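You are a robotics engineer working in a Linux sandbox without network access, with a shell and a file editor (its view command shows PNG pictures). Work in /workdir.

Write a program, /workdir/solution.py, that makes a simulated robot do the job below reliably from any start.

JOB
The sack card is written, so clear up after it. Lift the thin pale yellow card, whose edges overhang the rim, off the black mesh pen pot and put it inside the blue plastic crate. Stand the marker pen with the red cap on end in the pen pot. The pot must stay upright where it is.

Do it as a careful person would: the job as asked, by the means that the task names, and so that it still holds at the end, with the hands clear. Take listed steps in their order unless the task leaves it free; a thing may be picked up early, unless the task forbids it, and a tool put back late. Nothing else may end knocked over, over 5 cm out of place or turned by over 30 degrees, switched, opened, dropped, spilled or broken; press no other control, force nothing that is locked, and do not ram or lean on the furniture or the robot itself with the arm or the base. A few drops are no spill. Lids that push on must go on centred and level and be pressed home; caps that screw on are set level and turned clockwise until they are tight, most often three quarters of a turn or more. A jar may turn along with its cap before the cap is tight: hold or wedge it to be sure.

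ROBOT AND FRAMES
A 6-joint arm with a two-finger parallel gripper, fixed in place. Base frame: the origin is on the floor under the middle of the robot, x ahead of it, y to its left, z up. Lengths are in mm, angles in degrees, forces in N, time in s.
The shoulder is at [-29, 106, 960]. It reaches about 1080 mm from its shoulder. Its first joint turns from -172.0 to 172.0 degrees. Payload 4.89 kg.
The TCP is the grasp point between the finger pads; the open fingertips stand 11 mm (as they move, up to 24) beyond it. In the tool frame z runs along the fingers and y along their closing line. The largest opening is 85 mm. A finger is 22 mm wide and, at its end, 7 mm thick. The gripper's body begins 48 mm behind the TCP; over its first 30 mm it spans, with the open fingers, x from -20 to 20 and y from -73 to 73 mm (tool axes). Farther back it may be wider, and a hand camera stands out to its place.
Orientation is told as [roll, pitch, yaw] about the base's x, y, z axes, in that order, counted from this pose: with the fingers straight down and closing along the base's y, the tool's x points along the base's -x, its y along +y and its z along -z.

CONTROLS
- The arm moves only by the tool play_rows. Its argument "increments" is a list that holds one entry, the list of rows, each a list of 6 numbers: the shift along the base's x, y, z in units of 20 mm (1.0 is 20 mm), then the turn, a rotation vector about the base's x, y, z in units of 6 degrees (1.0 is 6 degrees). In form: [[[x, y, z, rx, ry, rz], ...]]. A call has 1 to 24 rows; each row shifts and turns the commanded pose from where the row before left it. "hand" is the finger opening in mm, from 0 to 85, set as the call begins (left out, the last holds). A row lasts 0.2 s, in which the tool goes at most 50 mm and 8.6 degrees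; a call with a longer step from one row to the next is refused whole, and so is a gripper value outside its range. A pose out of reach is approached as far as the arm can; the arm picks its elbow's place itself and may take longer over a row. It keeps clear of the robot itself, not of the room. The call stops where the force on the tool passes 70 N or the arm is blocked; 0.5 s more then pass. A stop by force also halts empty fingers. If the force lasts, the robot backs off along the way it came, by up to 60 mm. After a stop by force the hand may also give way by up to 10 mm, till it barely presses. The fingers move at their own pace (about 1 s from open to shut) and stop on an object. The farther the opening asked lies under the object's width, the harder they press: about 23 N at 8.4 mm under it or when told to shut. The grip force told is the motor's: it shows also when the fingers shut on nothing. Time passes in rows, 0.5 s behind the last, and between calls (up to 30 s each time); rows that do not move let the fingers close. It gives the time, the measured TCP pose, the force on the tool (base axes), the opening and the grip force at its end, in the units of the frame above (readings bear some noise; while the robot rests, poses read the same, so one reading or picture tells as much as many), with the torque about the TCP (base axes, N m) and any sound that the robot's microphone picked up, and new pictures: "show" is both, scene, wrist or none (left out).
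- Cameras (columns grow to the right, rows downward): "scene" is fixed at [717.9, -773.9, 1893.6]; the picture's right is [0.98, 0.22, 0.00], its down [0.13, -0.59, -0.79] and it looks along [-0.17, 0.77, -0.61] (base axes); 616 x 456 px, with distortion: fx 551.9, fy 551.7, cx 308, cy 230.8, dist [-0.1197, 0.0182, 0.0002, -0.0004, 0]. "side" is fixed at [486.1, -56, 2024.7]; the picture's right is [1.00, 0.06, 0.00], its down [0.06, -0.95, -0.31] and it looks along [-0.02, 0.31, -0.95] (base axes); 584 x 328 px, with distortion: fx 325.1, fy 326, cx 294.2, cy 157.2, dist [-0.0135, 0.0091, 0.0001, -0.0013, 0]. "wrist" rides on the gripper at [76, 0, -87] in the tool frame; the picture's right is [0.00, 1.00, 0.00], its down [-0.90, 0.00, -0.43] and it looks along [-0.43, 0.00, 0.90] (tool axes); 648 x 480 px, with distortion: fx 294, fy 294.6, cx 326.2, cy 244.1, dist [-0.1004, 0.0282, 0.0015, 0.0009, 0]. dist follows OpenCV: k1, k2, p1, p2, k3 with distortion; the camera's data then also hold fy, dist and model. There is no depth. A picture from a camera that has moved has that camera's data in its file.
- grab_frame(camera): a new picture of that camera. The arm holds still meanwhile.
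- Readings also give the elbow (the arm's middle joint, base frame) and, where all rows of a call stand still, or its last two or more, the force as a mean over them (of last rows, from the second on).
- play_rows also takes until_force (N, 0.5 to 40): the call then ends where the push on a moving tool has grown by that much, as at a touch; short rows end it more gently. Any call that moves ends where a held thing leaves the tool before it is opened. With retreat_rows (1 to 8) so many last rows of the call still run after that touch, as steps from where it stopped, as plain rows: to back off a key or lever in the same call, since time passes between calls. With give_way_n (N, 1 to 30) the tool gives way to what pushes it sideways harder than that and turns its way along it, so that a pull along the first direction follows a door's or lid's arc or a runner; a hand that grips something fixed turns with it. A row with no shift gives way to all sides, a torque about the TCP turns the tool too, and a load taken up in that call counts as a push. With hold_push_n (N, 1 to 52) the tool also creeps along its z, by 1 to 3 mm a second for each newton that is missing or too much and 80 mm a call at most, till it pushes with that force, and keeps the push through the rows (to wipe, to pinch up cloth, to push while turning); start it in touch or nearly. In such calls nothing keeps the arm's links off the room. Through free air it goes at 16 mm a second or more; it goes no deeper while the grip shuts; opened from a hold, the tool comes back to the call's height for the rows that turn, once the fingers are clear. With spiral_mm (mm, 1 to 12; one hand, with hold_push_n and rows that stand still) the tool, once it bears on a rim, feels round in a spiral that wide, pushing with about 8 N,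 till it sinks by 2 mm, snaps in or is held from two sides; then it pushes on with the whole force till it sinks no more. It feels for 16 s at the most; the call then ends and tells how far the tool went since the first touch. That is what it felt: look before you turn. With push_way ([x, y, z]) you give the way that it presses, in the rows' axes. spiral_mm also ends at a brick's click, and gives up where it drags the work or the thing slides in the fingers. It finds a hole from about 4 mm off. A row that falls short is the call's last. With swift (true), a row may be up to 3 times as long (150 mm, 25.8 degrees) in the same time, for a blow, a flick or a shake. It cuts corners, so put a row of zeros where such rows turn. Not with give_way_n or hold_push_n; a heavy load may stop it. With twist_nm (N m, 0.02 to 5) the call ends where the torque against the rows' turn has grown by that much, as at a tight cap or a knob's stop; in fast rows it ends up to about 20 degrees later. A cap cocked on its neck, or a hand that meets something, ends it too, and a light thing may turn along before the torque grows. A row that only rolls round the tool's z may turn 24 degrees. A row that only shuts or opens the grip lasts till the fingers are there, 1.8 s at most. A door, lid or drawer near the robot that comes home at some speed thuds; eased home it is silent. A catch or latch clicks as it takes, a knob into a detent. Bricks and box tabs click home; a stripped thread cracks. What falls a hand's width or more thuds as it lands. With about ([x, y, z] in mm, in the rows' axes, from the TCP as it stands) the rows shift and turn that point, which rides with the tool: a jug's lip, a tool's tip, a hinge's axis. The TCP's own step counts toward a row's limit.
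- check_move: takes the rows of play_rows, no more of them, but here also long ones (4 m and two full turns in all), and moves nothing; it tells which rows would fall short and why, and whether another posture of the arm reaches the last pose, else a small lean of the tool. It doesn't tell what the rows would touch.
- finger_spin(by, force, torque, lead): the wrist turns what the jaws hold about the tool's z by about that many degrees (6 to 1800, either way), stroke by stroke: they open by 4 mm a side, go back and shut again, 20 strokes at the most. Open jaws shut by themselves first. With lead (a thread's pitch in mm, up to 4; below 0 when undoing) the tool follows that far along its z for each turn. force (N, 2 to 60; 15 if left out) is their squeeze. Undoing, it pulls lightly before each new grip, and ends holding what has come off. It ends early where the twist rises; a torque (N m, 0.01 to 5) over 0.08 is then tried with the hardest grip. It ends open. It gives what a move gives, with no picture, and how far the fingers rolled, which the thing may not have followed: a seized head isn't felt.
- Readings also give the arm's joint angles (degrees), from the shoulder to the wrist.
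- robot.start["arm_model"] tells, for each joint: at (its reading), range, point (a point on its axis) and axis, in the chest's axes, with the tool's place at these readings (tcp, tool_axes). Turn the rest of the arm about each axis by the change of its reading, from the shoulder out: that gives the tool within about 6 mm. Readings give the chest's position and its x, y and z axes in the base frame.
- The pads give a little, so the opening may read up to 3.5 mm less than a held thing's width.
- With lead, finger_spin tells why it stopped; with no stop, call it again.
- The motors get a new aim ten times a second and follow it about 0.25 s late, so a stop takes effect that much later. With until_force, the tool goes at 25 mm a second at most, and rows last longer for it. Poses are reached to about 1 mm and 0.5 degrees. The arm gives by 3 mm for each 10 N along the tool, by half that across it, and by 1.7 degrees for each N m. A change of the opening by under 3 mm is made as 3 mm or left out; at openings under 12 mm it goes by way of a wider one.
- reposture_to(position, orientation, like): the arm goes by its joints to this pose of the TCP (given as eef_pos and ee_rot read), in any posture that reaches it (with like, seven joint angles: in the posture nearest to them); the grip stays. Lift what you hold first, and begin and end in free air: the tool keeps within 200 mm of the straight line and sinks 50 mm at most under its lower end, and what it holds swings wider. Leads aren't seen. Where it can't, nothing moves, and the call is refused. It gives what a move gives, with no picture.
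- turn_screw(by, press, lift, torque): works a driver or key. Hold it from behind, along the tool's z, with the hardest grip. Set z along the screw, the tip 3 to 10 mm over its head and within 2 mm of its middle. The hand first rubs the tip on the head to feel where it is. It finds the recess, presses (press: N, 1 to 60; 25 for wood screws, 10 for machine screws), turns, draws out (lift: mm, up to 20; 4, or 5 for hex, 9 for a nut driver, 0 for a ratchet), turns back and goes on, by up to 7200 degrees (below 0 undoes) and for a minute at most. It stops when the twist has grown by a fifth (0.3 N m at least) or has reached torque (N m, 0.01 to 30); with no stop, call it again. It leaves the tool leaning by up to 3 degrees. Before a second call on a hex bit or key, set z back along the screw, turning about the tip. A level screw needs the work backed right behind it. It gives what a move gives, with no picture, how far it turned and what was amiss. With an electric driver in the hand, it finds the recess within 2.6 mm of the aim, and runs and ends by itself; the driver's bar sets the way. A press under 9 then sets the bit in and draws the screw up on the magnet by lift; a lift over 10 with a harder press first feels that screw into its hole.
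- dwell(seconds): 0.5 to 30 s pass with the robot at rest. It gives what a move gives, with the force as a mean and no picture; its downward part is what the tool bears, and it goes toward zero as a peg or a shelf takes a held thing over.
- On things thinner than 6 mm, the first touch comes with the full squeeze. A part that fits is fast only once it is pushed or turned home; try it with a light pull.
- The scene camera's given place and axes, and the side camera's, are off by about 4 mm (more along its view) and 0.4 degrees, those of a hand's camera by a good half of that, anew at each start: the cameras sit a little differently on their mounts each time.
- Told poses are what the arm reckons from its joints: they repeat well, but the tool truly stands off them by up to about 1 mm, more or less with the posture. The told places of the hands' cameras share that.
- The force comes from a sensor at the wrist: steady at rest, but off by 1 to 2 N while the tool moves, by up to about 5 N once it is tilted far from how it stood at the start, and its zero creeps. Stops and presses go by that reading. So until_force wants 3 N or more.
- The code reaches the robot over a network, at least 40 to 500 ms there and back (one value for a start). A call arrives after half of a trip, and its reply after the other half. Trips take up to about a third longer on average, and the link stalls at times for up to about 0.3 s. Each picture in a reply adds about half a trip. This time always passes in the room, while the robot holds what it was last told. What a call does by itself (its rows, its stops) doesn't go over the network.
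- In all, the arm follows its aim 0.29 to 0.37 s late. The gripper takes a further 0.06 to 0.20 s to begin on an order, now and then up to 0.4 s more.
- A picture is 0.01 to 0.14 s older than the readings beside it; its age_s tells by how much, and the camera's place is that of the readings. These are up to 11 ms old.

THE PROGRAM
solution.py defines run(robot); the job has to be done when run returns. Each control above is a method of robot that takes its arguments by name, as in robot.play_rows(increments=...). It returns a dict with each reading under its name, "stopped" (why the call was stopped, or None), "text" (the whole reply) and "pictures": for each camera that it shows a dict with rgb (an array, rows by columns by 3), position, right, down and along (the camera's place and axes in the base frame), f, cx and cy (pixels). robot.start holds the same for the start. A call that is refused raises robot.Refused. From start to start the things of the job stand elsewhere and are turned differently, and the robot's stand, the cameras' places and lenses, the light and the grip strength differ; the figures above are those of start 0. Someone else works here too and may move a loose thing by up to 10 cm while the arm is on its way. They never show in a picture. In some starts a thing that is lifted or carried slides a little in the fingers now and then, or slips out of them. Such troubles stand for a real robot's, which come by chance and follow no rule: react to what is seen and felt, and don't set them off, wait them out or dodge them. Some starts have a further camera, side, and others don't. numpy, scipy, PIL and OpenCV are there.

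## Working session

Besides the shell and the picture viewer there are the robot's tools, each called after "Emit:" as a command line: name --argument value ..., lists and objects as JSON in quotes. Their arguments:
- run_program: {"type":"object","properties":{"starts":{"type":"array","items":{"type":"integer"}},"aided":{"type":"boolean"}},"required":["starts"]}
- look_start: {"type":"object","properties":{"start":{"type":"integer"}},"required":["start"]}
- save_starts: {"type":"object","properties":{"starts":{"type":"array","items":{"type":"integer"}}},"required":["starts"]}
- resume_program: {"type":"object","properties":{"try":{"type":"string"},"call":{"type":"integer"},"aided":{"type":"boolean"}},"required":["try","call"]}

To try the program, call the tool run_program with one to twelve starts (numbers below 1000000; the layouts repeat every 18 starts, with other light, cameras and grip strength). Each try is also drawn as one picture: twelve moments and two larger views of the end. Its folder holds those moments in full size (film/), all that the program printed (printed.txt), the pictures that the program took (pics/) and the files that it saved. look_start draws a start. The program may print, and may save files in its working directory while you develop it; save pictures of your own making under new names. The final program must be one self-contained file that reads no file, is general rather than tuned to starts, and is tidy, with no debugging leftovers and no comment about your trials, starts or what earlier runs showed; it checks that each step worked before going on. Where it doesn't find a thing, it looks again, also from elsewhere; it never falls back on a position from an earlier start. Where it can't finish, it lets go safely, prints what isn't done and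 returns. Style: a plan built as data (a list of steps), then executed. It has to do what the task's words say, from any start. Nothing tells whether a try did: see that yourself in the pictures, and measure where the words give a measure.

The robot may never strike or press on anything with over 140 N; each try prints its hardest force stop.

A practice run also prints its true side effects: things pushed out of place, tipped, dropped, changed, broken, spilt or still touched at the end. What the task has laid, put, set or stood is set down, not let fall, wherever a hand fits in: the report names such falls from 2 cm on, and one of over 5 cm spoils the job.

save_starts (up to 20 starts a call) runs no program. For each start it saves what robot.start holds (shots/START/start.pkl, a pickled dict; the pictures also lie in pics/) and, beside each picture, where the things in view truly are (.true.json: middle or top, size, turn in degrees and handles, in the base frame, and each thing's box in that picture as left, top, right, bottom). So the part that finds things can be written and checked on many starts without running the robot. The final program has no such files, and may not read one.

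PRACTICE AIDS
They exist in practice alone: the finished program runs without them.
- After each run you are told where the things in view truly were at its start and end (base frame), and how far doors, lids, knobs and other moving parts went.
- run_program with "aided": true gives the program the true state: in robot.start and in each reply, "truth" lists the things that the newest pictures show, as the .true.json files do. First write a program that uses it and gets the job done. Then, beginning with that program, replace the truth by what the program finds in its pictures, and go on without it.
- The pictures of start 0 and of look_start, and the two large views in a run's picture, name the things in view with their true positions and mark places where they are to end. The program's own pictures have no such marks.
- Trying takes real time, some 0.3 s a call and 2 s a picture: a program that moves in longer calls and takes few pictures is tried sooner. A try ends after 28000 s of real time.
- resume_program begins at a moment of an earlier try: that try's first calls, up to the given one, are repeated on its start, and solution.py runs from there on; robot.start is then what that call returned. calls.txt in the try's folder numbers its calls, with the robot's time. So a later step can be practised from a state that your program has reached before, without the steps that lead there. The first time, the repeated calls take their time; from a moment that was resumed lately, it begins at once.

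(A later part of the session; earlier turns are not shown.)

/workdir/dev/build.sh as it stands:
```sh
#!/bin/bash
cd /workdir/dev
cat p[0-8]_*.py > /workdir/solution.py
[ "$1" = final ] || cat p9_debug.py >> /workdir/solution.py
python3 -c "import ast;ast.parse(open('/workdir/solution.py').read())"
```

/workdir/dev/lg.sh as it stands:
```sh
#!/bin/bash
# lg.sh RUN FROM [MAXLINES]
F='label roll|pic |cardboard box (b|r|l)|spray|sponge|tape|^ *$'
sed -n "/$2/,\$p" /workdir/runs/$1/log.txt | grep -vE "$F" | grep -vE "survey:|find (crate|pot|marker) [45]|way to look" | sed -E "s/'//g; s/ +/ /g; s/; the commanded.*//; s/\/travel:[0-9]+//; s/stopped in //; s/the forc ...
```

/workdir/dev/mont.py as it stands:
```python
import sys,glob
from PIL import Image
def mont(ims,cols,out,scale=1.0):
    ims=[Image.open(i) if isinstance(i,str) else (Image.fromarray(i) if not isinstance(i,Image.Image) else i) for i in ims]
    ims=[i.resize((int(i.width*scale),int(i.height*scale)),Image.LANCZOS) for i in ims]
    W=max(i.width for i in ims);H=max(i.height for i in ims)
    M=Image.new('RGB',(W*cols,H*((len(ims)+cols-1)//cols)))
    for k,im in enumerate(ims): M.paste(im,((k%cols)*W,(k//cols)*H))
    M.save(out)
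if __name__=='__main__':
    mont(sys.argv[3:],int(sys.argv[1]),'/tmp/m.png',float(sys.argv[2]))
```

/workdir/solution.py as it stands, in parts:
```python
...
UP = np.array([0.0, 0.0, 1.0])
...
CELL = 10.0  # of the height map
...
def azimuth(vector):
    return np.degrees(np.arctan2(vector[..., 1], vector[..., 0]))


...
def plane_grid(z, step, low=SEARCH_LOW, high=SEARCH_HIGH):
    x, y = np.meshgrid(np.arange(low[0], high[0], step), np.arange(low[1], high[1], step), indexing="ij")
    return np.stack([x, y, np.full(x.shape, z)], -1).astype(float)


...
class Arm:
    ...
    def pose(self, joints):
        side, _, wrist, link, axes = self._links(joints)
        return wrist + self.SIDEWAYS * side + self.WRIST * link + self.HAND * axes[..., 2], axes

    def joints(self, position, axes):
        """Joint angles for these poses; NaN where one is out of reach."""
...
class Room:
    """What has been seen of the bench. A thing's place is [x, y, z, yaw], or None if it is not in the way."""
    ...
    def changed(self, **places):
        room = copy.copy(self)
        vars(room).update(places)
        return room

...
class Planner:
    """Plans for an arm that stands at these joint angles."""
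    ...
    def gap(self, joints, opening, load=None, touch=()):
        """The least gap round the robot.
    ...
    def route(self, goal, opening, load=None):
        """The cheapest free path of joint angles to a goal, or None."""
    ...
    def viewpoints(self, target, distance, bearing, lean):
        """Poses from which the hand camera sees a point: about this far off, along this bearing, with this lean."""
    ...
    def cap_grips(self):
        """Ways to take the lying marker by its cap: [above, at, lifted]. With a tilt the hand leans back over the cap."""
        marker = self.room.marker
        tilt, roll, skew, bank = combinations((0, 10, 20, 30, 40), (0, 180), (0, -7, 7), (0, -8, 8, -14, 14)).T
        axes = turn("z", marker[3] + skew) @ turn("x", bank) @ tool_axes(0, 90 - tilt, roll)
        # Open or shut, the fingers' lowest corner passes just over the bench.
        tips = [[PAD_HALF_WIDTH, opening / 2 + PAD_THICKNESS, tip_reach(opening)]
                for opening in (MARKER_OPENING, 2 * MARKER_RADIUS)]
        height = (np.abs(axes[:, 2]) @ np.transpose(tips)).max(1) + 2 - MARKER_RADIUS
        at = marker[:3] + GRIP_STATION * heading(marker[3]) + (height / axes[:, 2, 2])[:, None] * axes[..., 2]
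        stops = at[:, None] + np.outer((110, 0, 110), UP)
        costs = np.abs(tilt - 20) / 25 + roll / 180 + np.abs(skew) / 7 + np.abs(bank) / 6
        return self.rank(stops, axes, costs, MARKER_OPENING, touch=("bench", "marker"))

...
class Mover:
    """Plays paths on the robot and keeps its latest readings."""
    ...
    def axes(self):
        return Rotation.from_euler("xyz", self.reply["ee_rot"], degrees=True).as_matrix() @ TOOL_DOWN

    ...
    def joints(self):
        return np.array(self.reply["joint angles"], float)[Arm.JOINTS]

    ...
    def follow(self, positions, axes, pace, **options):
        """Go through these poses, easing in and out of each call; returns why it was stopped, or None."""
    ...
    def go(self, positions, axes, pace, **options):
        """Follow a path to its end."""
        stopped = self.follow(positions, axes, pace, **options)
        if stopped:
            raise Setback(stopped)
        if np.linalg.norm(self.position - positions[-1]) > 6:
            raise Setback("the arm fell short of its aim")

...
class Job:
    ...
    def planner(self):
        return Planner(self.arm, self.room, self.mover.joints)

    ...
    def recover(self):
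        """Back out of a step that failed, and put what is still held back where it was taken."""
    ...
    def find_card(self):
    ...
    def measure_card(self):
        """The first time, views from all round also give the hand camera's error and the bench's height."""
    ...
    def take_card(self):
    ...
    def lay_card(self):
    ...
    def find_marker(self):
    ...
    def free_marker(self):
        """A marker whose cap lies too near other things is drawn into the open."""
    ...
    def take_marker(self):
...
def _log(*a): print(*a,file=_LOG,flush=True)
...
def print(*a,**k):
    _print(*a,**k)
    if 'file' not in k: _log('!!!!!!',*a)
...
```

```bash
cd /workdir/dev; ./lg.sh 011_start3 "card_area" 130 | grep -vE "way look|find crate|find pot|has_moved|measure:" | head -70; grep -n "257\.\|253\." ../runs/011_start6/calls.txt | head
```

```text
 CHECK card_area 3303.0 
 find marker 1 [694.2 50.3 889.2 260.5] score 0.99 mid [686.9 6.4 889.2]
 way get at the marker 4 cost 5.5 az -9 dip 70
 ROUTE free_marker:1339/draw:1132 len 114 zmax 1086 gap 17 at 80 ends 50 17
 121.3 free_marker:1339/draw:1132 6 {hand: 0.0} [702.1 4.6 976.6] w 0.0 F [0.0, 0.4, 0.7] g 36.4 
 HELD marker pen [43.1 -1.8 77.5]
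 124.5 free_marker:1339/draw:1133 6 {until_force: 7.0} [702.4 3.9 920.6] w 0.0 F [-0.5, 1.1, 0.0] g 36.3 
 HELD marker pen [24.3 -1.2 24.8]
 127.5 free_marker:1339/draw:1133 20 {until_force: 4.0} [702.3 3.9 906.6] w 0.0 F [-0.9, 1.0, 0.8] g 36.2 row 13: touch
 HELD marker pen [19.4 -1.2 11.7]
 131.4 free_marker:1339/draw:1136 16 {hold_push_n: 5.0, push_way: [0, 0, -1]} [628.1 16.1 906.3] w 0.0 F [3.4, 1.0, 7.1] g 36.5 
 T marker pen [615. 17. 889. 81. 2.]
 HELD marker pen [18.3 -1.2 11.7]
 133.5 free_marker:1339/draw:1138 7 [627.3 16.7 973.9] w 0.0 F [-0.4, 1.3, 0.2] g 36.7 
 T marker pen [615. 17. 889. 81. 0.]
 HELD marker pen [40.2 -1.4 75.8]
 find marker 1 [621.9 62.3 889.2 259.6] score 1.00 mid [613.8 18.5 889.2]
 way grip the marker 1 cost 1.8 az -100 dip 69
 139.8 take_marker:1346 16 {hand: 34.0} [ 625.3 75.2 1018.4] w 34.5 F [-1.2, -0.6, 1.5] g 0.1 
 CHECK stays True score 0.98 off 1.3
 144.7 take_marker:1349 8 {until_force: 7.0} [624.2 75.2 923.4] w 34.5 F [-1.1, 0.0, 1.2] g 0.1 
 148.0 take_marker:1349 13 {until_force: 4.0} [624.2 75.1 909.5] w 34.5 F [-0.8, -0.2, 1.3] g 0.1 
 CHECK stays True score 0.98 off 1.2
 150.4 take_marker:1353 5 {hand: 0.0} [624.2 75.1 909.6] w 20.0 F [-0.7, -0.6, 1.3] g 44.4 
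 T marker pen [614. 17. 889. 80. 0.]
 HELD marker pen [48.3 -0.5 39.6]
 152.9 take_marker:1359 9 [ 623.6 75.3 1018.4] w 0.0 F [-1.0, -0.4, 0.5] g 33.2 row 9: the held thing left the tool
 T marker pen [614. 15. 889. 80. 0.]
!!!!!! grip the marker and lift it: row 9: the held thing left the tool
 154.4 recover:1146 4 [ 623.6 75.3 1019.2] w 0.0 F [-0.5, 0.1, 1.0] g 33.3 
 find marker 1 [621.8 59.9 889.2 259.2] score 1.00 mid [613.4 16.2 889.2]
 way grip the marker 1 cost 2.2 az -100 dip 69
 183.7 take_marker:1346 17 {hand: 34.0} [ 624.5 73.1 1019.1] w 34.5 F [-1.1, 0.0, 0.9] g 0.1 
 CHECK stays True score 0.97 off 1.6
 188.6 take_marker:1349 8 {until_force: 7.0} [624.5 73.3 922.5] w 34.5 F [-1.2, -0.6, 0.9] g 0.1 
 191.7 take_marker:1349 12 {until_force: 4.0} [624.9 72.3 910.1] w 34.5 F [-0.4, -0.4, 1.9] g 0.0 
 CHECK stays True score 0.96 off 1.4
 194.1 take_marker:1353 5 {hand: 0.0} [624.8 72.4 909.1] w 20.0 F [-0.5, -0.4, 1.8] g 44.3 
 T marker pen [614. 15. 889. 79. 0.]
 HELD marker pen [47.9 -0.4 38.9]
 195.9 take_marker:1359 9 [623.9 73.3 994.4] w 0.0 F [-1.0, 0.0, 0.5] g 36.7 row 6: the held thing left the tool
 T marker pen [615. 19. 890. 73. 36.]
 HELD marker pen [ 16. -1.2 116.9]
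!!!!!! grip the marker and lift it: row 6: the held thing left the tool
 197.6 recover:1146 5 [ 624. 72.3 1019. ] w 0.0 F [-1.1, 0.0, 0.5] g 36.7 
 find marker 1 [627.9 62.7 889.2 252.5] score 1.00 mid [614.6 20.2 889.2]
 way grip the marker 1 cost 2.2 az -107 dip 69
 226.7 take_marker:1346 16 {hand: 34.0} [ 631.9 75.1 1018.5] w 34.5 F [-1.5, -0.7, 1.0] g 0.1 
 CHECK stays True score 0.98 off 2.5
 231.6 take_marker:1349 8 {until_force: 7.0} [631.8 74.8 923.6] w 34.5 F [-0.5, -0.4, 1.4] g 0.0 
 234.8 take_marker:1349 13 {until_force: 4.0} [631.9 74.9 908.5] w 34.5 F [-1.0, 0.3, 0.9] g 0.0 
 CHECK stays True score 1.00 off 3.6
 237.3 take_marker:1353 5 {hand: 0.0} [632. 75. 908.6] w 17.7 F [-1.6, 0.2, 1.4] g 45.3 
 HELD marker pen [48.6 -0.8 37.6]
 239.4 take_marker:1359 9 [ 631.1 75.1 1018.2] w 0.0 F [-1.4, -0.3, 1.4] g 24.8 row 9: the held thing left the tool
 T marker pen [616. 17. 890. 73. 36.]
!!!!!! grip the marker and lift it: row 9: the held thing left the tool
 240.9 recover:1146 4 [ 632.7 75.1 1018.6] w 0.0 F [-1.3, -0.1, 0.8] g 35.7 
 find marker 1 [628.4 60.7 889.2 252.3] score 1.00 mid [614.9 18.3 889.2]
 way grip the marker 2 cost 3.3 az -107 dip 80
 269.6 take_marker:1346 14 {hand: 34.0} [ 631.7 69.3 1017.5] w 34.5 F [-1.0, -0.1, 0.1] g 0.0 
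 CHECK stays True score 1.00 off 2.6
 274.5 take_marker:1349 8 {until_force: 7.0} [631.7 69.7 922.2] w 34.5 F [-0.2, 0.0, 0.6] g 0.0 
 277.6 take_marker:1349 12 {until_force: 4.0} [630.5 69.8 908.4] w 34.5 F [-0.3, 0.2, 0.8] g 0.0 
 CHECK stays True score 0.86 off 3.9
 280.0 take_marker:1353 5 {hand: 0.0} [630.5 69.8 908.5] w 17.7 F [-0.4, 0.0, 0.9] g 44.3 
 T marker pen [615. 17. 890. 72. 36.]
 HELD marker pen [50.9 -1.4 27.9]
 282.5 take_marker:1359 9 [ 631.3 69.5 1018.3] w 17.7 F [-1.3, 0.1, 0.5] g 44.6 
 T marker pen [616. 17. 999. 73. 35.]
92:92 253.6 s play_rows
94:94 257.0 s play_rows
```

```bash
cd /workdir/runs; for d in 008_* 010_* 011_*; do echo "$d: $(grep -E 'take_marker.*hand.: 0.0|left the tool' $d/log.txt | grep -v '!!!' | sed -E 's/^ *([0-9.]+) ([a-z_]+).* w ([0-9.]+) .* g ([0-9.]+) *(stopped in row [0-9]+)?.*/\2 w\3 g\4 \5/' | paste -sd'|')"; done
```

```text
008_start10: take_marker w20.0 g36.5 
008_start11: lay_card w0.0 g35.8 stopped in row 15
008_start12: take_marker w0.0 g15.8 |take_marker w17.7 g22.1 
008_start13: take_card w0.0 g24.6 stopped in row 8|lay_card w0.0 g24.3 stopped in row 10|take_marker w0.0 g20.8 
008_start14: take_marker w20.0 g26.2 |take_marker w0.0 g21.4 stopped in row 14|take_marker w20.5 g26.8 |stand_marker w0.0 g21.8 stopped in row 12
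008_start5: take_marker w20.4 g32.2 
008_start6: take_marker w20.1 g33.4 
008_start7: take_marker w20.3 g25.7 
008_start8: lay_card w0.0 g34.7 stopped in row 10|take_marker w0.0 g30.2 |take_marker w18.4 g43.0 
008_start9: take_marker w19.9 g24.9 
010_start0: take_marker w20.2 g23.1 
010_start13: take_marker w18.1 g29.7 |stand_marker w0.0 g24.3 stopped in row 8|take_marker w18.9 g29.7 
010_start5: take_marker w20.1 g32.5 
011_start1: take_marker w20.4 g30.1 |stand_marker w0.0 g22.9 stopped in row 14|take_marker w20.4 g29.8 
011_start10: take_marker w17.6 g36.5 |take_marker w0.0 g30.0 stopped in row 6|take_marker w20.4 g37.1 
011_start11: lay_card w0.0 g35.8 stopped in row 19|take_marker w19.5 g43.3 
011_start12: take_marker w20.1 g21.6 
011_start14: take_marker w17.7 g27.2 
011_start2: take_marker w20.0 g31.8 
011_start3: take_marker w20.0 g44.4 |take_marker w0.0 g33.2 stopped in row 9|take_marker w20.0 g44.3 |take_marker w0.0 g36.7 stopped in row 6|take_marker w17.7 g45.3 |take_marker w0.0 g24.8 stopped in row 9|take_marker w17.7 g44.3 
011_start4: take_marker w20.0 g21.6 
011_start6: take_marker w20.1 g34.3 
011_start7: take_marker w19.9 g25.5 
011_start8: lay_card w0.0 g34.5 stopped in row 11|take_marker w20.0 g42.7 |stand_marker w0.0 g33.8 stopped in row 7
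011_start9: take_marker w20.4 g24.2 
```

```bash
cd /workdir/dev; cat > exp4.py <<'E'

def _run(robot):
    job=Job(robot); job.find_card(); job.measure_card(); m=job.mover; room=job.room
    for i in range(9):
        try:
            job.free_marker(); place=room.marker.copy(); job.take_marker()
            way,op=job.taken_by
            print(i,'held; dip %.0f'%np.degrees(np.arcsin(-way.axes[2,2])),m.opening,m.reply['gripper_force'])
            m.go([m.position+[0,40,30]],[m.aim],Mover.BRISK)
            job.recover()
        except Setback as e:
            print(i,str(e)[:50]); job.recover()
        room.marker=place
    _log(robot.check_move(increments=[[[0,0,1,0,0,0],[-25,0,0,0,0,0],[90,0,0,0,0,0]]]))
E
./build.sh; cat exp4.py >> ../solution.py
```

```text
(no output)
```

Emit:
run_program --starts '[3,11]' --aided true

```text
start 3: the program crashed; ended at 257 s after 117 calls; force stops 0; side effects: none; picture: runs/012_start3/film.png
truly, at the start (base frame, mm): sack card middle [600.0, 234.0, 978.0], turned -87.0 degrees; plastic crate middle [609.0, 653.0, 965.0], turned -162.0 degrees; marker pen middle [688.0, 5.0, 889.0], turned 81.0 degrees; pen pot middle [600.0, 234.0, 929.0], turned -87.0 degrees
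truly, at the end (base frame, mm): sack card middle [600.0, 234.0, 978.0], turned -87.0 degrees; plastic crate middle [609.0, 653.0, 965.0], turned -162.0 degrees; marker pen middle [629.0, -30.0, 889.0], turned 80.0 degrees; pen pot middle [600.0, 234.0, 929.0], turned -87.0 degrees; label roll middle [613.0, -150.0, 932.0], turned 0.0 degrees; cardboard box front flap middle [742.0, 100.0, 1087.0], turned to 6.0 degrees (shut -90.0, open 60.0); cardboard box right flap middle [828.0, -16.0, 1083.0], turned to 5.0 degrees (shut -90.0, open 60.0); label roll middle [663.0, -260.0, 932.0], turned 0.0 degrees; cardboard box middle [828.0, 100.0, 961.0], turned -90.0 degrees; sponge middle [778.0, -220.0, 896.0]; cardboard box back flap middle [913.0, 100.0, 1088.0], turned to 4.0 degrees (shut -90.0, open 60.0); cardboard box left flap middle [828.0, 217.0, 1083.0], turned to 7.0 degrees (shut -90.0, open 60.0); spray bottle middle [948.0, -220.0, 1015.0], turned -90.0 degrees; spray bottle trigger middle [948.0, -183.0, 1105.0], turned to -0.0 degrees (shut 0.0, open 20.0); mug middle [548.0, -480.0, 927.0], turned -60.0 degrees
truly, parts that move: cardboard box front flap turns from -90 (shut) to 60 (open) degrees: 6 at the start, 6 to 6 on the way, 6 at the end; cardboard box left flap turns from -90 (shut) to 60 (open) degrees: 7 at the start, 7 to 7 on the way, 7 at the end; cardboard box right flap turns from -90 (shut) to 60 (open) degrees: 5 at the start, 5 to 5 on the way, 5 at the end; cardboard box back flap turns from -90 (shut) to 60 (open) degrees: 4 at the start, 4 to 4 on the way, 4 at the end; spray bottle trigger turns from 0 (shut) to 20 (open) degrees: -0 at the start, -0 to -0 on the way, -0 at the end
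0 the marker does not follow the fingers
Traceback (most recent call last):
  File "solution.py", line 1511, in run
    try: _run(robot)
         ~~~~^^^^^^^
  File "solution.py", line 1525, in _run
    room.marker=place
                ^^^^^
UnboundLocalError: cannot access local variable 'place' where it is not associated with a value

start 11: the program crashed; ended at 306 s after 117 calls; force stops 0; side effects: none; picture: runs/012_start11/film.png
truly, at the start (base frame, mm): sack card middle [614.0, 29.0, 978.0], turned 106.0 degrees; plastic crate middle [808.0, 664.0, 965.0], turned -12.0 degrees; marker pen middle [458.0, 61.0, 889.0], turned 84.0 degrees; pen pot middle [614.0, 29.0, 929.0], turned 106.0 degrees
truly, at the end (base frame, mm): sack card middle [614.0, 29.0, 978.0], turned 106.0 degrees; plastic crate middle [808.0, 664.0, 965.0], turned -12.0 degrees; marker pen middle [500.0, 263.0, 889.0], turned 87.0 degrees; pen pot middle [614.0, 29.0, 929.0], turned 106.0 degrees; cardboard box front flap middle [742.0, 100.0, 1087.0], turned to 6.0 degrees (shut -90.0, open 60.0); cardboard box left flap middle [828.0, 217.0, 1083.0], turned to 7.0 degrees (shut -90.0, open 60.0); cardboard box middle [828.0, 100.0, 961.0], turned -90.0 degrees
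truly, parts that move: cardboard box front flap turns from -90 (shut) to 60 (open) degrees: 6 at the start, 6 to 6 on the way, 6 at the end; cardboard box left flap turns from -90 (shut) to 60 (open) degrees: 7 at the start, 7 to 7 on the way, 7 at the end; cardboard box right flap turns from -90 (shut) to 60 (open) degrees: 5 at the start, 5 to 5 on the way, 5 at the end; cardboard box back flap turns from -90 (shut) to 60 (open) degrees: 4 at the start, 4 to 4 on the way, 4 at the end; spray bottle trigger turns from 0 (shut) to 20 (open) degrees: -0 at the start, -0 to -0 on the way, -0 at the end
0 the marker does not follow the fingers
Traceback (most recent call last):
  File "solution.py", line 1511, in run
    try: _run(robot)
         ~~~~^^^^^^^
  File "solution.py", line 1525, in _run
    room.marker=place
                ^^^^^
UnboundLocalError: cannot access local variable 'place' where it is not associated with a value
```

```bash
cd /workdir/dev; cat > exp4.py <<'E'

def _run(robot):
    job=Job(robot); job.find_card(); job.measure_card(); job.take_card(); job.lay_card(); job.find_marker(); m=job.mover; room=job.room
    for i in range(8):
        try:
            job.free_marker(); place=room.marker.copy(); job.take_marker()
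            way,op=job.taken_by
            print(i,'held; dip %.0f'%np.degrees(np.arcsin(-way.axes[2,2])),m.opening,m.reply['gripper_force'])
            m.go([m.position+[0,40,30]],[m.aim],Mover.BRISK)
            job.recover()
        except Setback as e:
            print(i,str(e)[:50]); job.recover()
        room.marker=place
    _log(robot.check_move(increments=[[[0,0,1,0,0,0],[-25,0,0,0,0,0],[90,0,0,0,0,0]]]))
    _log(robot.check_move(increments=[[[0,0,1,0,0,0]]]))
E
./build.sh; cat exp4.py >> ../solution.py
```

```text
(no output)
```

Emit:
run_program --starts '[3]' --aided true

```text
start 3: the program crashed; ended at 368 s after 160 calls; force stops 0; side effects: none; picture: runs/013_start3/film.png
truly, at the start (base frame, mm): sack card middle [600.0, 234.0, 978.0], turned -87.0 degrees; plastic crate middle [609.0, 653.0, 965.0], turned -162.0 degrees; marker pen middle [688.0, 5.0, 889.0], turned 81.0 degrees; pen pot middle [600.0, 234.0, 929.0], turned -87.0 degrees
truly, at the end (base frame, mm): sack card middle [635.0, 674.0, 892.0], turned -33.0 degrees; plastic crate middle [609.0, 653.0, 965.0], turned -162.0 degrees; marker pen middle [578.0, 21.0, 888.0], turned 79.0 degrees; pen pot middle [600.0, 234.0, 929.0], turned -87.0 degrees; cardboard box front flap middle [742.0, 100.0, 1087.0], turned to 6.0 degrees (shut -90.0, open 60.0); label roll middle [613.0, -150.0, 932.0], turned 0.0 degrees; cardboard box middle [828.0, 100.0, 961.0], turned -90.0 degrees; cardboard box right flap middle [828.0, -16.0, 1083.0], turned to 5.0 degrees (shut -90.0, open 60.0); cardboard box left flap middle [828.0, 217.0, 1083.0], turned to 7.0 degrees (shut -90.0, open 60.0); cardboard box back flap middle [913.0, 100.0, 1088.0],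 turned to 4.0 degrees (shut -90.0, open 60.0); label roll middle [663.0, -260.0, 932.0], turned 0.0 degrees; sponge middle [778.0, -220.0, 896.0]
truly, parts that move: cardboard box front flap turns from -90 (shut) to 60 (open) degrees: 6 at the start, 6 to 6 on the way, 6 at the end; cardboard box left flap turns from -90 (shut) to 60 (open) degrees: 7 at the start, 7 to 7 on the way, 7 at the end; cardboard box right flap turns from -90 (shut) to 60 (open) degrees: 5 at the start, 5 to 5 on the way, 5 at the end; cardboard box back flap turns from -90 (shut) to 60 (open) degrees: 4 at the start, 4 to 4 on the way, 4 at the end; spray bottle trigger turns from 0 (shut) to 20 (open) degrees: -0 at the start, -0 to -0 on the way, -0 at the end
0 stopped in row 5: the held thing left the tool; th
1 held; dip 70 17.7 44.9
1 stopped in row 4: the held thing left the tool; th
2 held; dip 70 17.9 45.3
3 held; dip 70 17.7 45.0
4 stopped in row 6: the held thing left the tool; th
5 held; dip 70 17.7 44.5
6 held; dip 70 17.7 44.8
7 held; dip 70 17.7 44.6
7 stopped in row 5: the held thing left the tool; th
Traceback (most recent call last):
  File "solution.py", line 1511, in run
    try: _run(robot)
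         ~~~~^^^^^^^
  File "solution.py", line 1526, in _run
    _log(robot.check_move(increments=[[[0,0,1,0,0,0],[-25,0,0,0,0,0],[90,0,0,0,0,0]]]))
         ~~~~~~~~~~~~~~~~^^^^^^^^^^^^^^^^^^^^^^^^^^^^^^^^^^^^^^^^^^^^^^^^^^^^^^^^^^^^^
Refused: 90 is not a number from -75 to 75
```

```bash
cd /workdir/dev; tail -2 ../runs/013_start3/log.txt | cut -c1-1800; grep -E "left the tool|HELD marker" ../runs/013_start3/log.txt | cut -c1-120 | tail -42
```

```text
      TRUTH marker pen [578.  22. 890.  79.  54.]
!!!!!! 7 stopped in row 5: the held thing left the tool; th
      HELD marker pen [ 22.7  -9.1 105.8]
!!!!!! 0 stopped in row 5: the held thing left the tool; th
      HELD marker pen [47.9 -2.  38.7]
      HELD marker pen [47.4 -1.9 38.1]
      HELD marker pen [47.3 -1.1 39.4]
      HELD marker pen [47.7 -1.2 38.7]
 174.7 recover:1151 8 {'until_force': 7.0} [595.2  80.9 971.4] w 0.0 F [-0.7, -0.3, 1.2] g 30.6 stopped in row 4: the he
      HELD marker pen [27.5 -1.4 99. ]
!!!!!! 1 stopped in row 4: the held thing left the tool; th
      HELD marker pen [47.8 -2.  39. ]
      HELD marker pen [47.8 -2.1 39.2]
      HELD marker pen [47.7 -2.1 39.1]
      HELD marker pen [47.8 -2.1 38.7]
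      HELD marker pen [47.6 -1.4 39.1]
      HELD marker pen [47.6 -1.8 39.6]
      HELD marker pen [48.2 -1.2 39.3]
      HELD marker pen [47.9 -0.9 41.4]
      HELD marker pen [47.9 -0.9 40.8]
      HELD marker pen [47.4 -0.4 41.4]
      HELD marker pen [47.6 -1.  40.7]
      HELD marker pen [48.  -1.1 41.4]
      HELD marker pen [48.3 -2.  39.2]
 269.4 take_marker:1359 9 {} [594.9  79.8 985.2] w 0.0 F [-1.0, 0.1, 1.3] g 33.9 stopped in row 6: the held thing left t
      HELD marker pen [ 21.7   0.6 111.2]
!!!!!! 4 stopped in row 6: the held thing left the tool; th
      HELD marker pen [49.  -0.8 39.4]
      HELD marker pen [48.9 -0.9 39.6]
      HELD marker pen [48.9 -1.2 39.3]
      HELD marker pen [48.9 -1.1 39.2]
      HELD marker pen [48.4 -1.1 40. ]
      HELD marker pen [48.6 -0.7 39.6]
      HELD marker pen [48.5 -1.5 39.1]
      HELD marker pen [46.4 -0.3 43.2]
      HELD marker pen [47.2 -1.  43.1]
      HELD marker pen [46.7 -0.4 43.5]
      HELD marker pen [46.8 -0.2 43.2]
      HELD marker pen [47.9 -0.7 41.1]
      HELD marker pen [48.3 -1.9 39.8]
      HELD marker pen [48.1 -2.2 40.4]
      HELD marker pen [48.2 -1.1 39.9]
 367.8 recover:1150/travel:1127 5 {} [ 590.8   81.7 1018.8] w 0.0 F [-0.1, -0.1, 2.1] g 24.8 stopped in row 5: the held 
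!!!!!! 7 stopped in row 5: the held thing left the tool; th
```

```bash
cd /workdir/dev; sed -i 's/\[90,0,0,0,0,0\]/[70,0,0,0,0,0]/' exp4.py; ./build.sh; sed -i 's/combinations((0, 10, 20, 30, 40), (0, 180)/combinations((0,), (0, 180)/' ../solution.py; cat exp4.py >> ../solution.py
```

```text
(no output)
```

Emit:
run_program --starts '[3]' --aided true

```text
start 3: the program ran to its end; ended at 366 s after 164 calls; force stops 0; side effects: none; picture: runs/014_start3/film.png
truly, at the start (base frame, mm): sack card middle [600.0, 234.0, 978.0], turned -87.0 degrees; plastic crate middle [609.0, 653.0, 965.0], turned -162.0 degrees; marker pen middle [688.0, 5.0, 889.0], turned 81.0 degrees; pen pot middle [600.0, 234.0, 929.0], turned -87.0 degrees
truly, at the end (base frame, mm): sack card middle [635.0, 674.0, 892.0], turned -34.0 degrees; plastic crate middle [609.0, 653.0, 965.0], turned -162.0 degrees; marker pen middle [639.0, 41.0, 889.0], turned 44.0 degrees; pen pot middle [600.0, 234.0, 929.0], turned -87.0 degrees; cardboard box front flap middle [742.0, 100.0, 1087.0], turned to 6.0 degrees (shut -90.0, open 60.0); cardboard box middle [828.0, 100.0, 961.0], turned -90.0 degrees; cardboard box right flap middle [828.0, -16.0, 1083.0], turned to 5.0 degrees (shut -90.0, open 60.0); cardboard box left flap middle [828.0, 217.0, 1083.0], turned to 7.0 degrees (shut -90.0, open 60.0); cardboard box back flap middle [913.0, 100.0, 1088.0], turned to 4.0 degrees (shut -90.0, open 60.0); label roll middle [613.0, -150.0, 932.0], turned 0.0 degrees; sponge middle [778.0, -220.0, 896.0]; label roll middle [663.0, -260.0, 932.0], turned 0.0 degrees; spray bottle trigger middle [948.0, -183.0, 1105.0], turned to -0.0 degrees (shut 0.0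, open 20.0); spray bottle middle [948.0, -220.0, 1015.0], turned -90.0 degrees; wrapped tape roll middle [960.0, 400.0, 928.0], turned 0.0 degrees
truly, parts that move: cardboard box front flap turns from -90 (shut) to 60 (open) degrees: 6 at the start, 6 to 6 on the way, 6 at the end; cardboard box left flap turns from -90 (shut) to 60 (open) degrees: 7 at the start, 7 to 7 on the way, 7 at the end; cardboard box right flap turns from -90 (shut) to 60 (open) degrees: 5 at the start, 5 to 5 on the way, 5 at the end; cardboard box back flap turns from -90 (shut) to 60 (open) degrees: 4 at the start, 4 to 4 on the way, 4 at the end; spray bottle trigger turns from 0 (shut) to 20 (open) degrees: -0 at the start, -0 to -0 on the way, -0 at the end
0 held; dip 76 20.5 44.8
1 stopped in row 6: the held thing left the tool; th
2 stopped in row 5: the held thing left the tool; th
3 held; dip 76 17.7 44.4
4 held; dip 76 17.7 45.0
5 stopped in row 6: the held thing left the tool; th
6 held; dip 76 17.7 44.6
7 stopped in row 8: the held thing left the tool; th
```

```bash
cd /workdir/dev; tail -2 ../runs/014_start3/log.txt | cut -c1-1500; grep -E "!!!|HELD marker" ../runs/014_start3/log.txt | sed 's/HELD marker pen//; s/  */ /g' | cut -c1-60 | paste -sd' '
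```

```text
{'stopped': None, 'text': 'would fall short: row 3 (row 3: joint 3 at its end (1 is at the shoulder); short by 612.0 mm and 0.0 degrees; no clear posture reaches the last pose from here)', 'would fall short': 'row 3 (row 3: joint 3 at its end (1 is at the shoulder); short by 612.0 mm and 0.0 degrees; no clear posture reaches the last pose from here)', 'truth': [{'name': 'sack card', 'centre': [635.0, 674.0, 892.0], 'size': [127.0, 76.0, 0.0], 'yaw': -34.0, 'tilt': 0, 'foot_top_z': [892.0, 892.0]}, {'name': 'plastic crate', 'centre': [609.0, 653.0, 965.0], 'size': [400.0, 300.0, 170.0], 'yaw': -162.0, 'tilt': 0, 'foot_top_z': [880.0, 1050.0], 'handles': [[794.0, 714.0, 1035.0], [424.0, 592.0, 1035.0]]}, {'name': 'marker pen', 'centre': [639.0, 41.0, 889.0], 'size': [135.0, 20.0, 18.0], 'yaw': 44.0, 'tilt': 18, 'foot_top_z': [878.0, 901.0]}, {'name': 'pen pot', 'centre': [600.0, 234.0, 929.0], 'size': [80.0, 80.0, 98.0], 'yaw': -87.0, 'tilt': 0, 'foot_top_z': [880.0, 978.0]}, {'name': 'cardboard box front flap', 'centre': [742.0, 100.0, 1087.0], 'handles': [[738.0, 100.0, 1122.0]], 'moves': 'turns', 'axis': [0.0, -1.0, 0.0], 'pivot': [746.0, 100.0, 1047.0], 'now': 6.0, 'shut_open': [-90.0, 60.0]}, {'name': 'cardboard box', 'centre': [828.0, 100.0, 961.0], 'size': [228.0, 168.0, 162.0], 'yaw': -90.0, 'tilt': 0, 'foot_top_z': [880.0, 1042.0]}, {'name': 'cardboard box right flap', 'centre': [828.0, -16.0, 1083.0], 'handles': [[828.0, -19.0, 1118.0]], 'moves': 'turns', 'axis': [1.0
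{'stopped': None, 'text': 'every row is in reach', 'every row is in reach': '', 'truth': [{'name': 'sack card', 'centre': [635.0, 674.0, 892.0], 'size': [127.0, 76.0, 0.0], 'yaw': -34.0, 'tilt': 0, 'foot_top_z': [892.0, 892.0]}, {'name': 'plastic crate', 'centre': [609.0, 653.0, 965.0], 'size': [400.0, 300.0, 170.0], 'yaw': -162.0, 'tilt': 0, 'foot_top_z': [880.0, 1050.0], 'handles': [[794.0, 714.0, 1035.0], [424.0, 592.0, 1035.0]]}, {'name': 'marker pen', 'centre': [639.0, 41.0, 889.0], 'size': [135.0, 20.0, 18.0], 'yaw': 44.0, 'tilt': 18, 'foot_top_z': [878.0, 901.0]}, {'name': 'pen pot', 'centre': [600.0, 234.0, 929.0], 'size': [80.0, 80.0, 98.0], 'yaw': -87.0, 'tilt': 0, 'foot_top_z': [880.0, 978.0]}, {'name': 'cardboard box front flap', 'centre': [742.0, 100.0, 1087.0], 'handles': [[738.0, 100.0, 1122.0]], 'moves': 'turns', 'axis': [0.0, -1.0, 0.0], 'pivot': [746.0, 100.0, 1047.0], 'now': 6.0, 'shut_open': [-90.0, 60.0]}, {'name': 'cardboard box', 'centre': [828.0, 100.0, 961.0], 'size': [228.0, 168.0, 162.0], 'yaw': -90.0, 'tilt': 0, 'foot_top_z': [880.0, 1042.0]}, {'name': 'cardboard box right flap', 'centre': [828.0, -16.0, 1083.0], 'handles': [[828.0, -19.0, 1118.0]], 'moves': 'turns', 'axis': [1.0, 0.0, 0.0], 'pivot': [828.0, -12.0, 1042.0], 'now': 5.0, 'shut_open': [-90.0, 60.0]}, {'name': 'cardboard box left flap', 'centre': [828.0, 217.0, 1083.0], 'handles': [[828.0, 221.0, 1118.0]], 'moves': 'turns', 'axis': [-1.0, 0.0, 0.0], 'pivot': [828.0, 212.0, 1042.0], 'no
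 [42.4 -1.4 77.5]  [32.7 67.2 21.3]  [28.3 66.8 8.4]  [-28.1 70.5 28.9]  [-7.3 70.8 92.6]  [-29.6 27.3 103.8]  [-29.9 27.6 46.8]  [-29.8 27.5 32. ]  [-62.9 55.2 28.6]  [49.8 -0.5 22.9]  [50.1 -0.4 23.2] !!!!!! 0 held; dip 76 20.5 44.8  [50.1 -0.8 23.6]  [50.3 -0.6 23.5]  [50.1 -0.6 22.7]  [50.1 -0.2 22.9]  [52.3 -0.9 23.4]  [ 44.7 12. 112. ] !!!!!! 1 stopped in row 6: the held thing left the tool; th  [51.1 -1.6 23.2]  [47.1 7.3 91. ] !!!!!! 2 stopped in row 5: the held thing left the tool; th  [50.6 -1.6 24. ]  [50.2 -1. 24.3] !!!!!! 3 held; dip 76 17.7 44.4  [50.2 -1.2 23.4]  [50.3 -0.5 24. ]  [50.2 -0.9 23.3]  [50. -0.9 24.2]  [50.5 -1.4 24.7]  [50.3 -1.9 24.1] !!!!!! 4 held; dip 76 17.7 45.0  [50.1 -1.2 24.2]  [50.3 -1. 24.4]  [50.4 -0.8 24.2]  [50.6 -0.9 24.3]  [51.3 -1.7 23.2]  [ 49.8 20.7 100.4] !!!!!! 5 stopped in row 6: the held thing left the tool; th  [50.9 -1. 23.7]  [51.2 -1.3 23.1] !!!!!! 6 held; dip 76 17.7 44.6  [50.9 -1.5 23. ]  [51.3 -0.9 22.9]  [51.1 -0.9 23.6]  [51.5 -1.6 23.7]  [51.6 -0.9 23.8] !!!!!! 7 stopped in row 8: the held thing left the tool; th
```

```bash
cd /workdir/dev; cat > exp4.py <<'E'

def _run(robot):
    job=Job(robot); job.find_card(); job.measure_card(); job.take_card(); job.lay_card(); job.find_marker(); m=job.mover; room=job.room
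    job.free_marker()
    Planner.marker_grips=lambda self:[w for w in self.cap_grips() if w.axes[2,2]<-0.999]
    for i in range(9):
        try:
            job.free_marker(); place=room.marker.copy(); job.take_marker()
            way,op=job.taken_by
            print(i,'held; dip %.0f'%np.degrees(np.arcsin(min(1,-way.axes[2,2]))),m.opening,m.reply['gripper_force'])
            m.go([m.position+[0,40,30]],[m.aim],Mover.BRISK)
            job.recover()
        except Setback as e:
            print(i,str(e)[:50]); job.recover()
        room.marker=place
E
./build.sh; cat exp4.py >> ../solution.py
```

```text
(no output)
```

Emit:
run_program --starts '[3]' --aided true

```text
start 3: the program crashed; ended at 73 s after 31 calls; force stops 0; side effects: none; picture: runs/015_start3/film.png
truly, at the start (base frame, mm): sack card middle [600.0, 234.0, 978.0], turned -87.0 degrees; plastic crate middle [609.0, 653.0, 965.0], turned -162.0 degrees; marker pen middle [688.0, 5.0, 889.0], turned 81.0 degrees; pen pot middle [600.0, 234.0, 929.0], turned -87.0 degrees
truly, at the end (base frame, mm): sack card middle [608.0, 635.0, 892.0], turned -29.0 degrees; plastic crate middle [609.0, 653.0, 965.0], turned -162.0 degrees; marker pen middle [688.0, 5.0, 889.0], turned 81.0 degrees; pen pot middle [600.0, 234.0, 929.0], turned -87.0 degrees
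truly, parts that move: cardboard box front flap turns from -90 (shut) to 60 (open) degrees: 6 at the start, 6 to 6 on the way, 6 at the end; cardboard box left flap turns from -90 (shut) to 60 (open) degrees: 7 at the start, 7 to 7 on the way, 7 at the end; cardboard box right flap turns from -90 (shut) to 60 (open) degrees: 5 at the start, 5 to 5 on the way, 5 at the end; cardboard box back flap turns from -90 (shut) to 60 (open) degrees: 4 at the start, 4 to 4 on the way, 4 at the end
Traceback (most recent call last):
  File "solution.py", line 1511, in run
    try: _run(robot)
         ~~~~^^^^^^^
  File "solution.py", line 1515, in _run
    job=Job(robot); job.find_card(); job.measure_card(); job.take_card(); job.lay_card(); job.find_marker(); m=job.mover; room=job.room
                                                                          ~~~~~~~~~~~~^^
  File "solution.py", line 1306, in lay_card
    mover.set_down(down)
    ~~~~~~~~~~~~~~^^^^^^
  File "solution.py", line 1072, in set_down
    self.approach(position + 14 * up)
    ~~~~~~~~~~~~~^^^^^^^^^^^^^^^^^^^^
  File "solution.py", line 1060, in approach
    self.go([position], [self.aim], self.STEADY, until_force=GUARD_FORCE)
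    ~~~~~~~^^^^^^^^^^^^^^^^^^^^^^^^^^^^^^^^^^^^^^^^^^^^^^^^^^^^^^^^^^^^^^
  File "solution.py", line 1053, in go
    raise Setback(stopped)
<run_path>.Setback: stopped in row 7: the held thing left the tool; the commanded pose is now the measured one
```

```bash
cd /workdir/dev; grep -E "!!!|HELD marker" ../runs/015_start3/log.txt | sed 's/HELD marker pen//; s/  */ /g' | cut -c1-60 | paste -sd' '
```

```text
(no output)
```

```bash
cd /workdir/dev; python3 - <<'E'
s=open('exp4.py').read()
s=s.replace("job.take_card(); job.lay_card(); job.find_marker(); m=job.mover; room=job.room","\n    try: job.take_card(); job.lay_card()\n    except Setback: job.recover()\n    job.find_marker(); m=job.mover; room=job.room")
open('exp4.py','w').write(s)
E
./build.sh; cat exp4.py >> ../solution.py
```

```text
(no output)
```

Emit:
run_program --starts '[3]' --aided true

```text
start 3: the program ran to its end; ended at 396 s after 175 calls; force stops 0; side effects: none; picture: runs/016_start3/film.png
truly, at the start (base frame, mm): sack card middle [600.0, 234.0, 978.0], turned -87.0 degrees; plastic crate middle [609.0, 653.0, 965.0], turned -162.0 degrees; marker pen middle [688.0, 5.0, 889.0], turned 81.0 degrees; pen pot middle [600.0, 234.0, 929.0], turned -87.0 degrees
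truly, at the end (base frame, mm): sack card middle [633.0, 674.0, 892.0], turned -31.0 degrees; plastic crate middle [609.0, 653.0, 965.0], turned -162.0 degrees; marker pen middle [603.0, 74.0, 890.0], turned 64.0 degrees; pen pot middle [600.0, 234.0, 929.0], turned -87.0 degrees; cardboard box front flap middle [742.0, 100.0, 1087.0], turned to 6.0 degrees (shut -90.0, open 60.0); cardboard box middle [828.0, 100.0, 961.0], turned -90.0 degrees; cardboard box left flap middle [828.0, 217.0, 1083.0], turned to 7.0 degrees (shut -90.0, open 60.0); cardboard box right flap middle [828.0, -16.0, 1083.0], turned to 5.0 degrees (shut -90.0, open 60.0); label roll middle [613.0, -150.0, 932.0], turned 0.0 degrees; cardboard box back flap middle [913.0, 100.0, 1088.0], turned to 4.0 degrees (shut -90.0, open 60.0); label roll middle [663.0, -260.0, 932.0], turned 0.0 degrees; sponge middle [778.0, -220.0, 896.0]; wrapped tape roll middle [960.0, 400.0, 928.0], turned 0.0 degrees
truly, parts that move: cardboard box front flap turns from -90 (shut) to 60 (open) degrees: 6 at the start, 6 to 6 on the way, 6 at the end; cardboard box left flap turns from -90 (shut) to 60 (open) degrees: 7 at the start, 7 to 7 on the way, 7 at the end; cardboard box right flap turns from -90 (shut) to 60 (open) degrees: 5 at the start, 5 to 5 on the way, 5 at the end; cardboard box back flap turns from -90 (shut) to 60 (open) degrees: 4 at the start, 4 to 4 on the way, 4 at the end; spray bottle trigger turns from 0 (shut) to 20 (open) degrees: -0 at the start, -0 to -0 on the way, -0 at the end
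0 held; dip 90 17.7 44.5
1 held; dip 90 17.7 44.9
2 held; dip 90 17.7 45.4
3 held; dip 90 17.7 44.7
4 stopped in row 9: the held thing left the tool; th
5 held; dip 90 19.1 44.6
6 held; dip 90 17.7 44.3
6 stopped in row 4: the held thing left the tool; th
7 stopped in row 6: the held thing left the tool; th
8 stopped in row 6: the held thing left the tool; th
```

```bash
cd /workdir/dev; grep -E "!!!|HELD marker" ../runs/016_start3/log.txt | sed 's/HELD marker pen//; s/  */ /g' | cut -c1-60 | paste -sd' '
```

```text
 [ 38. -16.6 80.1]  [24.2 -2.9 27.9]  [20.8 1. 13.6]  [20.4 4.3 15.2]  [ 37. -13.3 79.7]  [51.3 1.5 18.5]  [49.5 1.7 40.5] !!!!!! 0 held; dip 90 17.7 44.5  [48.6 1.3 41.3]  [49. 0.8 41.1]  [51.8 1.5 28.9]  [51.8 1.3 25.2]  [51.2 0.5 17.8]  [50.7 0.5 17.8] !!!!!! 1 held; dip 90 17.7 44.9  [50.5 0.7 17.8]  [50.8 0.7 18. ]  [51.1 1. 18.6]  [51. 0.7 18.3]  [51.1 0.3 18.7]  [49.5 1. 31.6] !!!!!! 2 held; dip 90 17.7 45.4  [50.1 1.5 32.3]  [50.2 0.8 31.7]  [50.5 0.9 29. ]  [50.7 1.4 23.9]  [51.9 1. 19.6]  [52.2 1.3 19.2] !!!!!! 3 held; dip 90 17.7 44.7  [52.3 1.1 19.2]  [52.3 0.8 19.3]  [51.7 1.1 19.7]  [51.7 1.1 19.5]  [50.8 0.7 19.1] !!!!!! 4 stopped in row 9: the held thing left the tool; th  [51.2 0.2 19.1]  [51.7 0.2 19.1] !!!!!! 5 held; dip 90 19.1 44.6  [51.4 0.9 20. ]  [52.1 0.8 19.7]  [51.8 1.3 20.4]  [51.5 1.2 19.5]  [50.8 1.9 19.3]  [47.1 1.1 40.2] !!!!!! 6 held; dip 90 17.7 44.3  [46.7 1. 40.7]  [47.3 0.1 40.5]  [ 36.5 -10.2 87. ] !!!!!! 6 stopped in row 4: the held thing left the tool; th  [52. 1.4 17.9]  [ 47.8 1.1 101.9] !!!!!! 7 stopped in row 6: the held thing left the tool; th  [51.3 1. 16.3]  [48.6 -0.4 93.6] !!!!!! 8 stopped in row 6: the held thing left the tool; th
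```

```bash
cd /workdir/dev; cat > exp5.py <<'E'

def _run(robot):
    job=Job(robot); m=job.mover; job.room=Room(880.,382.,np.full(plane_grid(0,CELL).shape[:2],870.)).changed(pot=np.array([440,453,880.,0]))
    mouth=job.room.pot[:3]+98*UP
    for t in (45,-45):
        way=job.planner.viewpoints(mouth,330,azimuth(mouth-job.arm.base)+t,30)[0]
        goal=job.arm.joints(way.stops[0],way.axes); path=job.planner.route(goal,85); p,a=job.arm.pose(path)
        print(way.stops[0],path[::10],job.planner.gap(path,85)[::5],job.arm.limits.T)
        q=Rotation.from_matrix(a[::4]); rows=np.c_[np.diff(p[::4],axis=0)/20,(q[1:]*q[:-1].inv()).as_rotvec(degrees=True)/6]
        print(robot.check_move(increments=[rows.tolist()])['text'])
        m.follow(p[1:],a[1:],40); print(m.reply['text'])
E
./build.sh; cat exp5.py >> ../solution.py
```

```text
(no output)
```

Emit:
run_program --starts '[6]' --aided true

```text
start 6: the program ran to its end; ended at 9 s after 4 calls; force stops 0; side effects: none; picture: runs/017_start6/film.png
truly, at the start (base frame, mm): sack card middle [440.0, 453.0, 978.0], turned 107.0 degrees; plastic crate middle [626.0, 696.0, 965.0], turned -180.0 degrees; marker pen middle [512.0, 263.0, 889.0], turned 173.0 degrees; pen pot middle [440.0, 453.0, 929.0], turned 107.0 degrees
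truly, at the end (base frame, mm): sack card middle [440.0, 453.0, 978.0], turned 107.0 degrees; plastic crate middle [626.0, 696.0, 965.0], turned -180.0 degrees; marker pen middle [512.0, 263.0, 889.0], turned 173.0 degrees; pen pot middle [440.0, 453.0, 929.0], turned 107.0 degrees
truly, parts that move: cardboard box front flap turns from -90 (shut) to 60 (open) degrees: 6 at the start, 6 to 6 on the way, 6 at the end; cardboard box left flap turns from -90 (shut) to 60 (open) degrees: 7 at the start, 7 to 7 on the way, 7 at the end
[ 449.6  343.9 1187.7] [[ 77.8  -3.2  78.6  75.4  90.   77.8]
 [ 68.2  -8.2  82.1  81.6  88.2  56. ]
 [ 58.9 -12.5  85.3  87.2  86.1  34.4]
 [ 49.9 -15.6  88.2  91.7  83.5  13.4]
 [ 41.5 -17.   90.7  94.7  80.1  -6.9]
 [ 33.5 -16.6  92.6  96.1  76.  -26.5]
 [ 26.1 -14.5  94.   96.   71.2 -45.3]
 [ 19.  -11.2  95.1  94.7  65.9 -63.7]
 [ 12.2  -7.2  96.   92.9  60.3 -81.7]] [111.7 112.8 113.9 115.2 116.5 118.  119.7 121.6 123.7 125.6 123.7 124.  126.4 130.9 137.2 142.  144.8] [[-170.  -95.    2.  -66. -170. -175.]
 [ 170.  112.  164.  273.  170.  175.]]
every row is in reach
clock: 5.3
eef_pos: [449.1, 343.9, 1187.7]
ee_rot: [0.0, -29.9, 95.2]
ft_force: [-0.8, 0.7, -0.5]
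ft_torque: [-0.07, -0.08, -0.03]
gripper_width: 85.1
gripper_force: 0.0
joint angles: [12.2, -7.2, 0.0, 95.9, 92.8, 60.4, -81.9]
elbow: [6.0, -4.1, 1382.1]
joints allow a turn about the tool's z of: [250.0, -90.0]
chest position: [0.1, -0.1, 960.0]
chest axes: [[1.0, 0.0, 0.0], [0.0, 1.0, 0.0], [0.0, 0.0, 1.0]]
[ 330.9  443.4 1187.7] [[ 12.2  -7.2  95.9  92.8  60.4 -81.9]
 [ 18.1 -13.6  97.4  96.4  62.8 -62.6]
 [ 23.9 -19.   98.7  99.9  65.8 -43.9]
 [ 29.6 -22.6  99.8 103.1  69.9 -26.1]
 [ 34.9 -23.7 100.4 105.9  75.5  -9.5]
 [ 40.  -22.3 100.6 108.4  82.8   5.6]
 [ 44.8 -18.5 100.5 110.4  91.6  19.5]
 [ 49.4 -12.9 100.  112.2 101.5  32.4]
 [ 53.9  -6.3  99.3 113.8 112.1  44.7]] [144.6 143.5 142.2 138.4 135.8 134.4 133.9 132.3 129.  125.  120.5 115.3 109.6 103.3  96.6  89.5  82.2] [[-170.  -95.    2.  -66. -170. -175.]
 [ 170.  112.  164.  273.  170.  175.]]
would fall short: row 10, 11, 12, 13, 14, 15, 16, 17, 18, 19, 20 (row 10: the arm would meet the robot's body; short by 6.0 mm and 4.0 degrees; another posture of the arm reaches the last pose)
clock: 8.4
eef_pos: [293.1, 393.2, 1283.2]
ee_rot: [8.0, -31.7, 49.8]
ft_force: [0.4, -0.3, -0.2]
ft_torque: [0.03, 0.03, 0.06]
gripper_width: 85.1
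gripper_force: 0.1
joint angles: [33.0, -23.7, 0.0, 100.4, 105.2, 73.5, -14.9]
elbow: [-87.0, -87.0, 1349.1]
out of reach, approached as far as the arm can: row 8 (row 8: the arm would meet the robot's body; short by 7.0 mm and 5.0 degrees)
joints allow a turn about the tool's z of: [190.0, -160.0]
chest position: [0.1, -0.1, 960.0]
chest axes: [[1.0, 0.0, 0.0], [0.0, 1.0, 0.0], [0.0, 0.0, 1.0]]
```

```bash
cd /workdir/dev; ls ../runs/017_start6/film ../shots/6/pics; python3 - <<'E'
from mont import mont
from PIL import Image
import glob,numpy as np
f=sorted(glob.glob('../runs/017_start6/film/*'))
ims=[np.array(Image.open(x).convert('RGB')) for x in [f[-3]]+glob.glob('../shots/6/pics/*side.png')+glob.glob('../shots/0/pics/*side.png')+glob.glob('../shots/0/pics/*scene.png')]
from PIL import Image
ims=[np.array(Image.fromarray(i).resize((600,440))) for i in ims]
mont(ims,2,'/tmp/m.png',1)
E
```

```text
../runs/017_start6/film:
00_0s.png
01_0s.png
02_0s.png
03_5s.png
04_5s.png
05_5s.png
06_5s.png
07_5s.png
08_5s.png
09_9s.png
10_9s.png
11_9s.png

../shots/6/pics:
000_scene.json
000_scene.png
000_scene.true.json
000_side.json
000_side.png
000_side.true.json
000_wrist.json
000_wrist.png
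000_wrist.true.json
```

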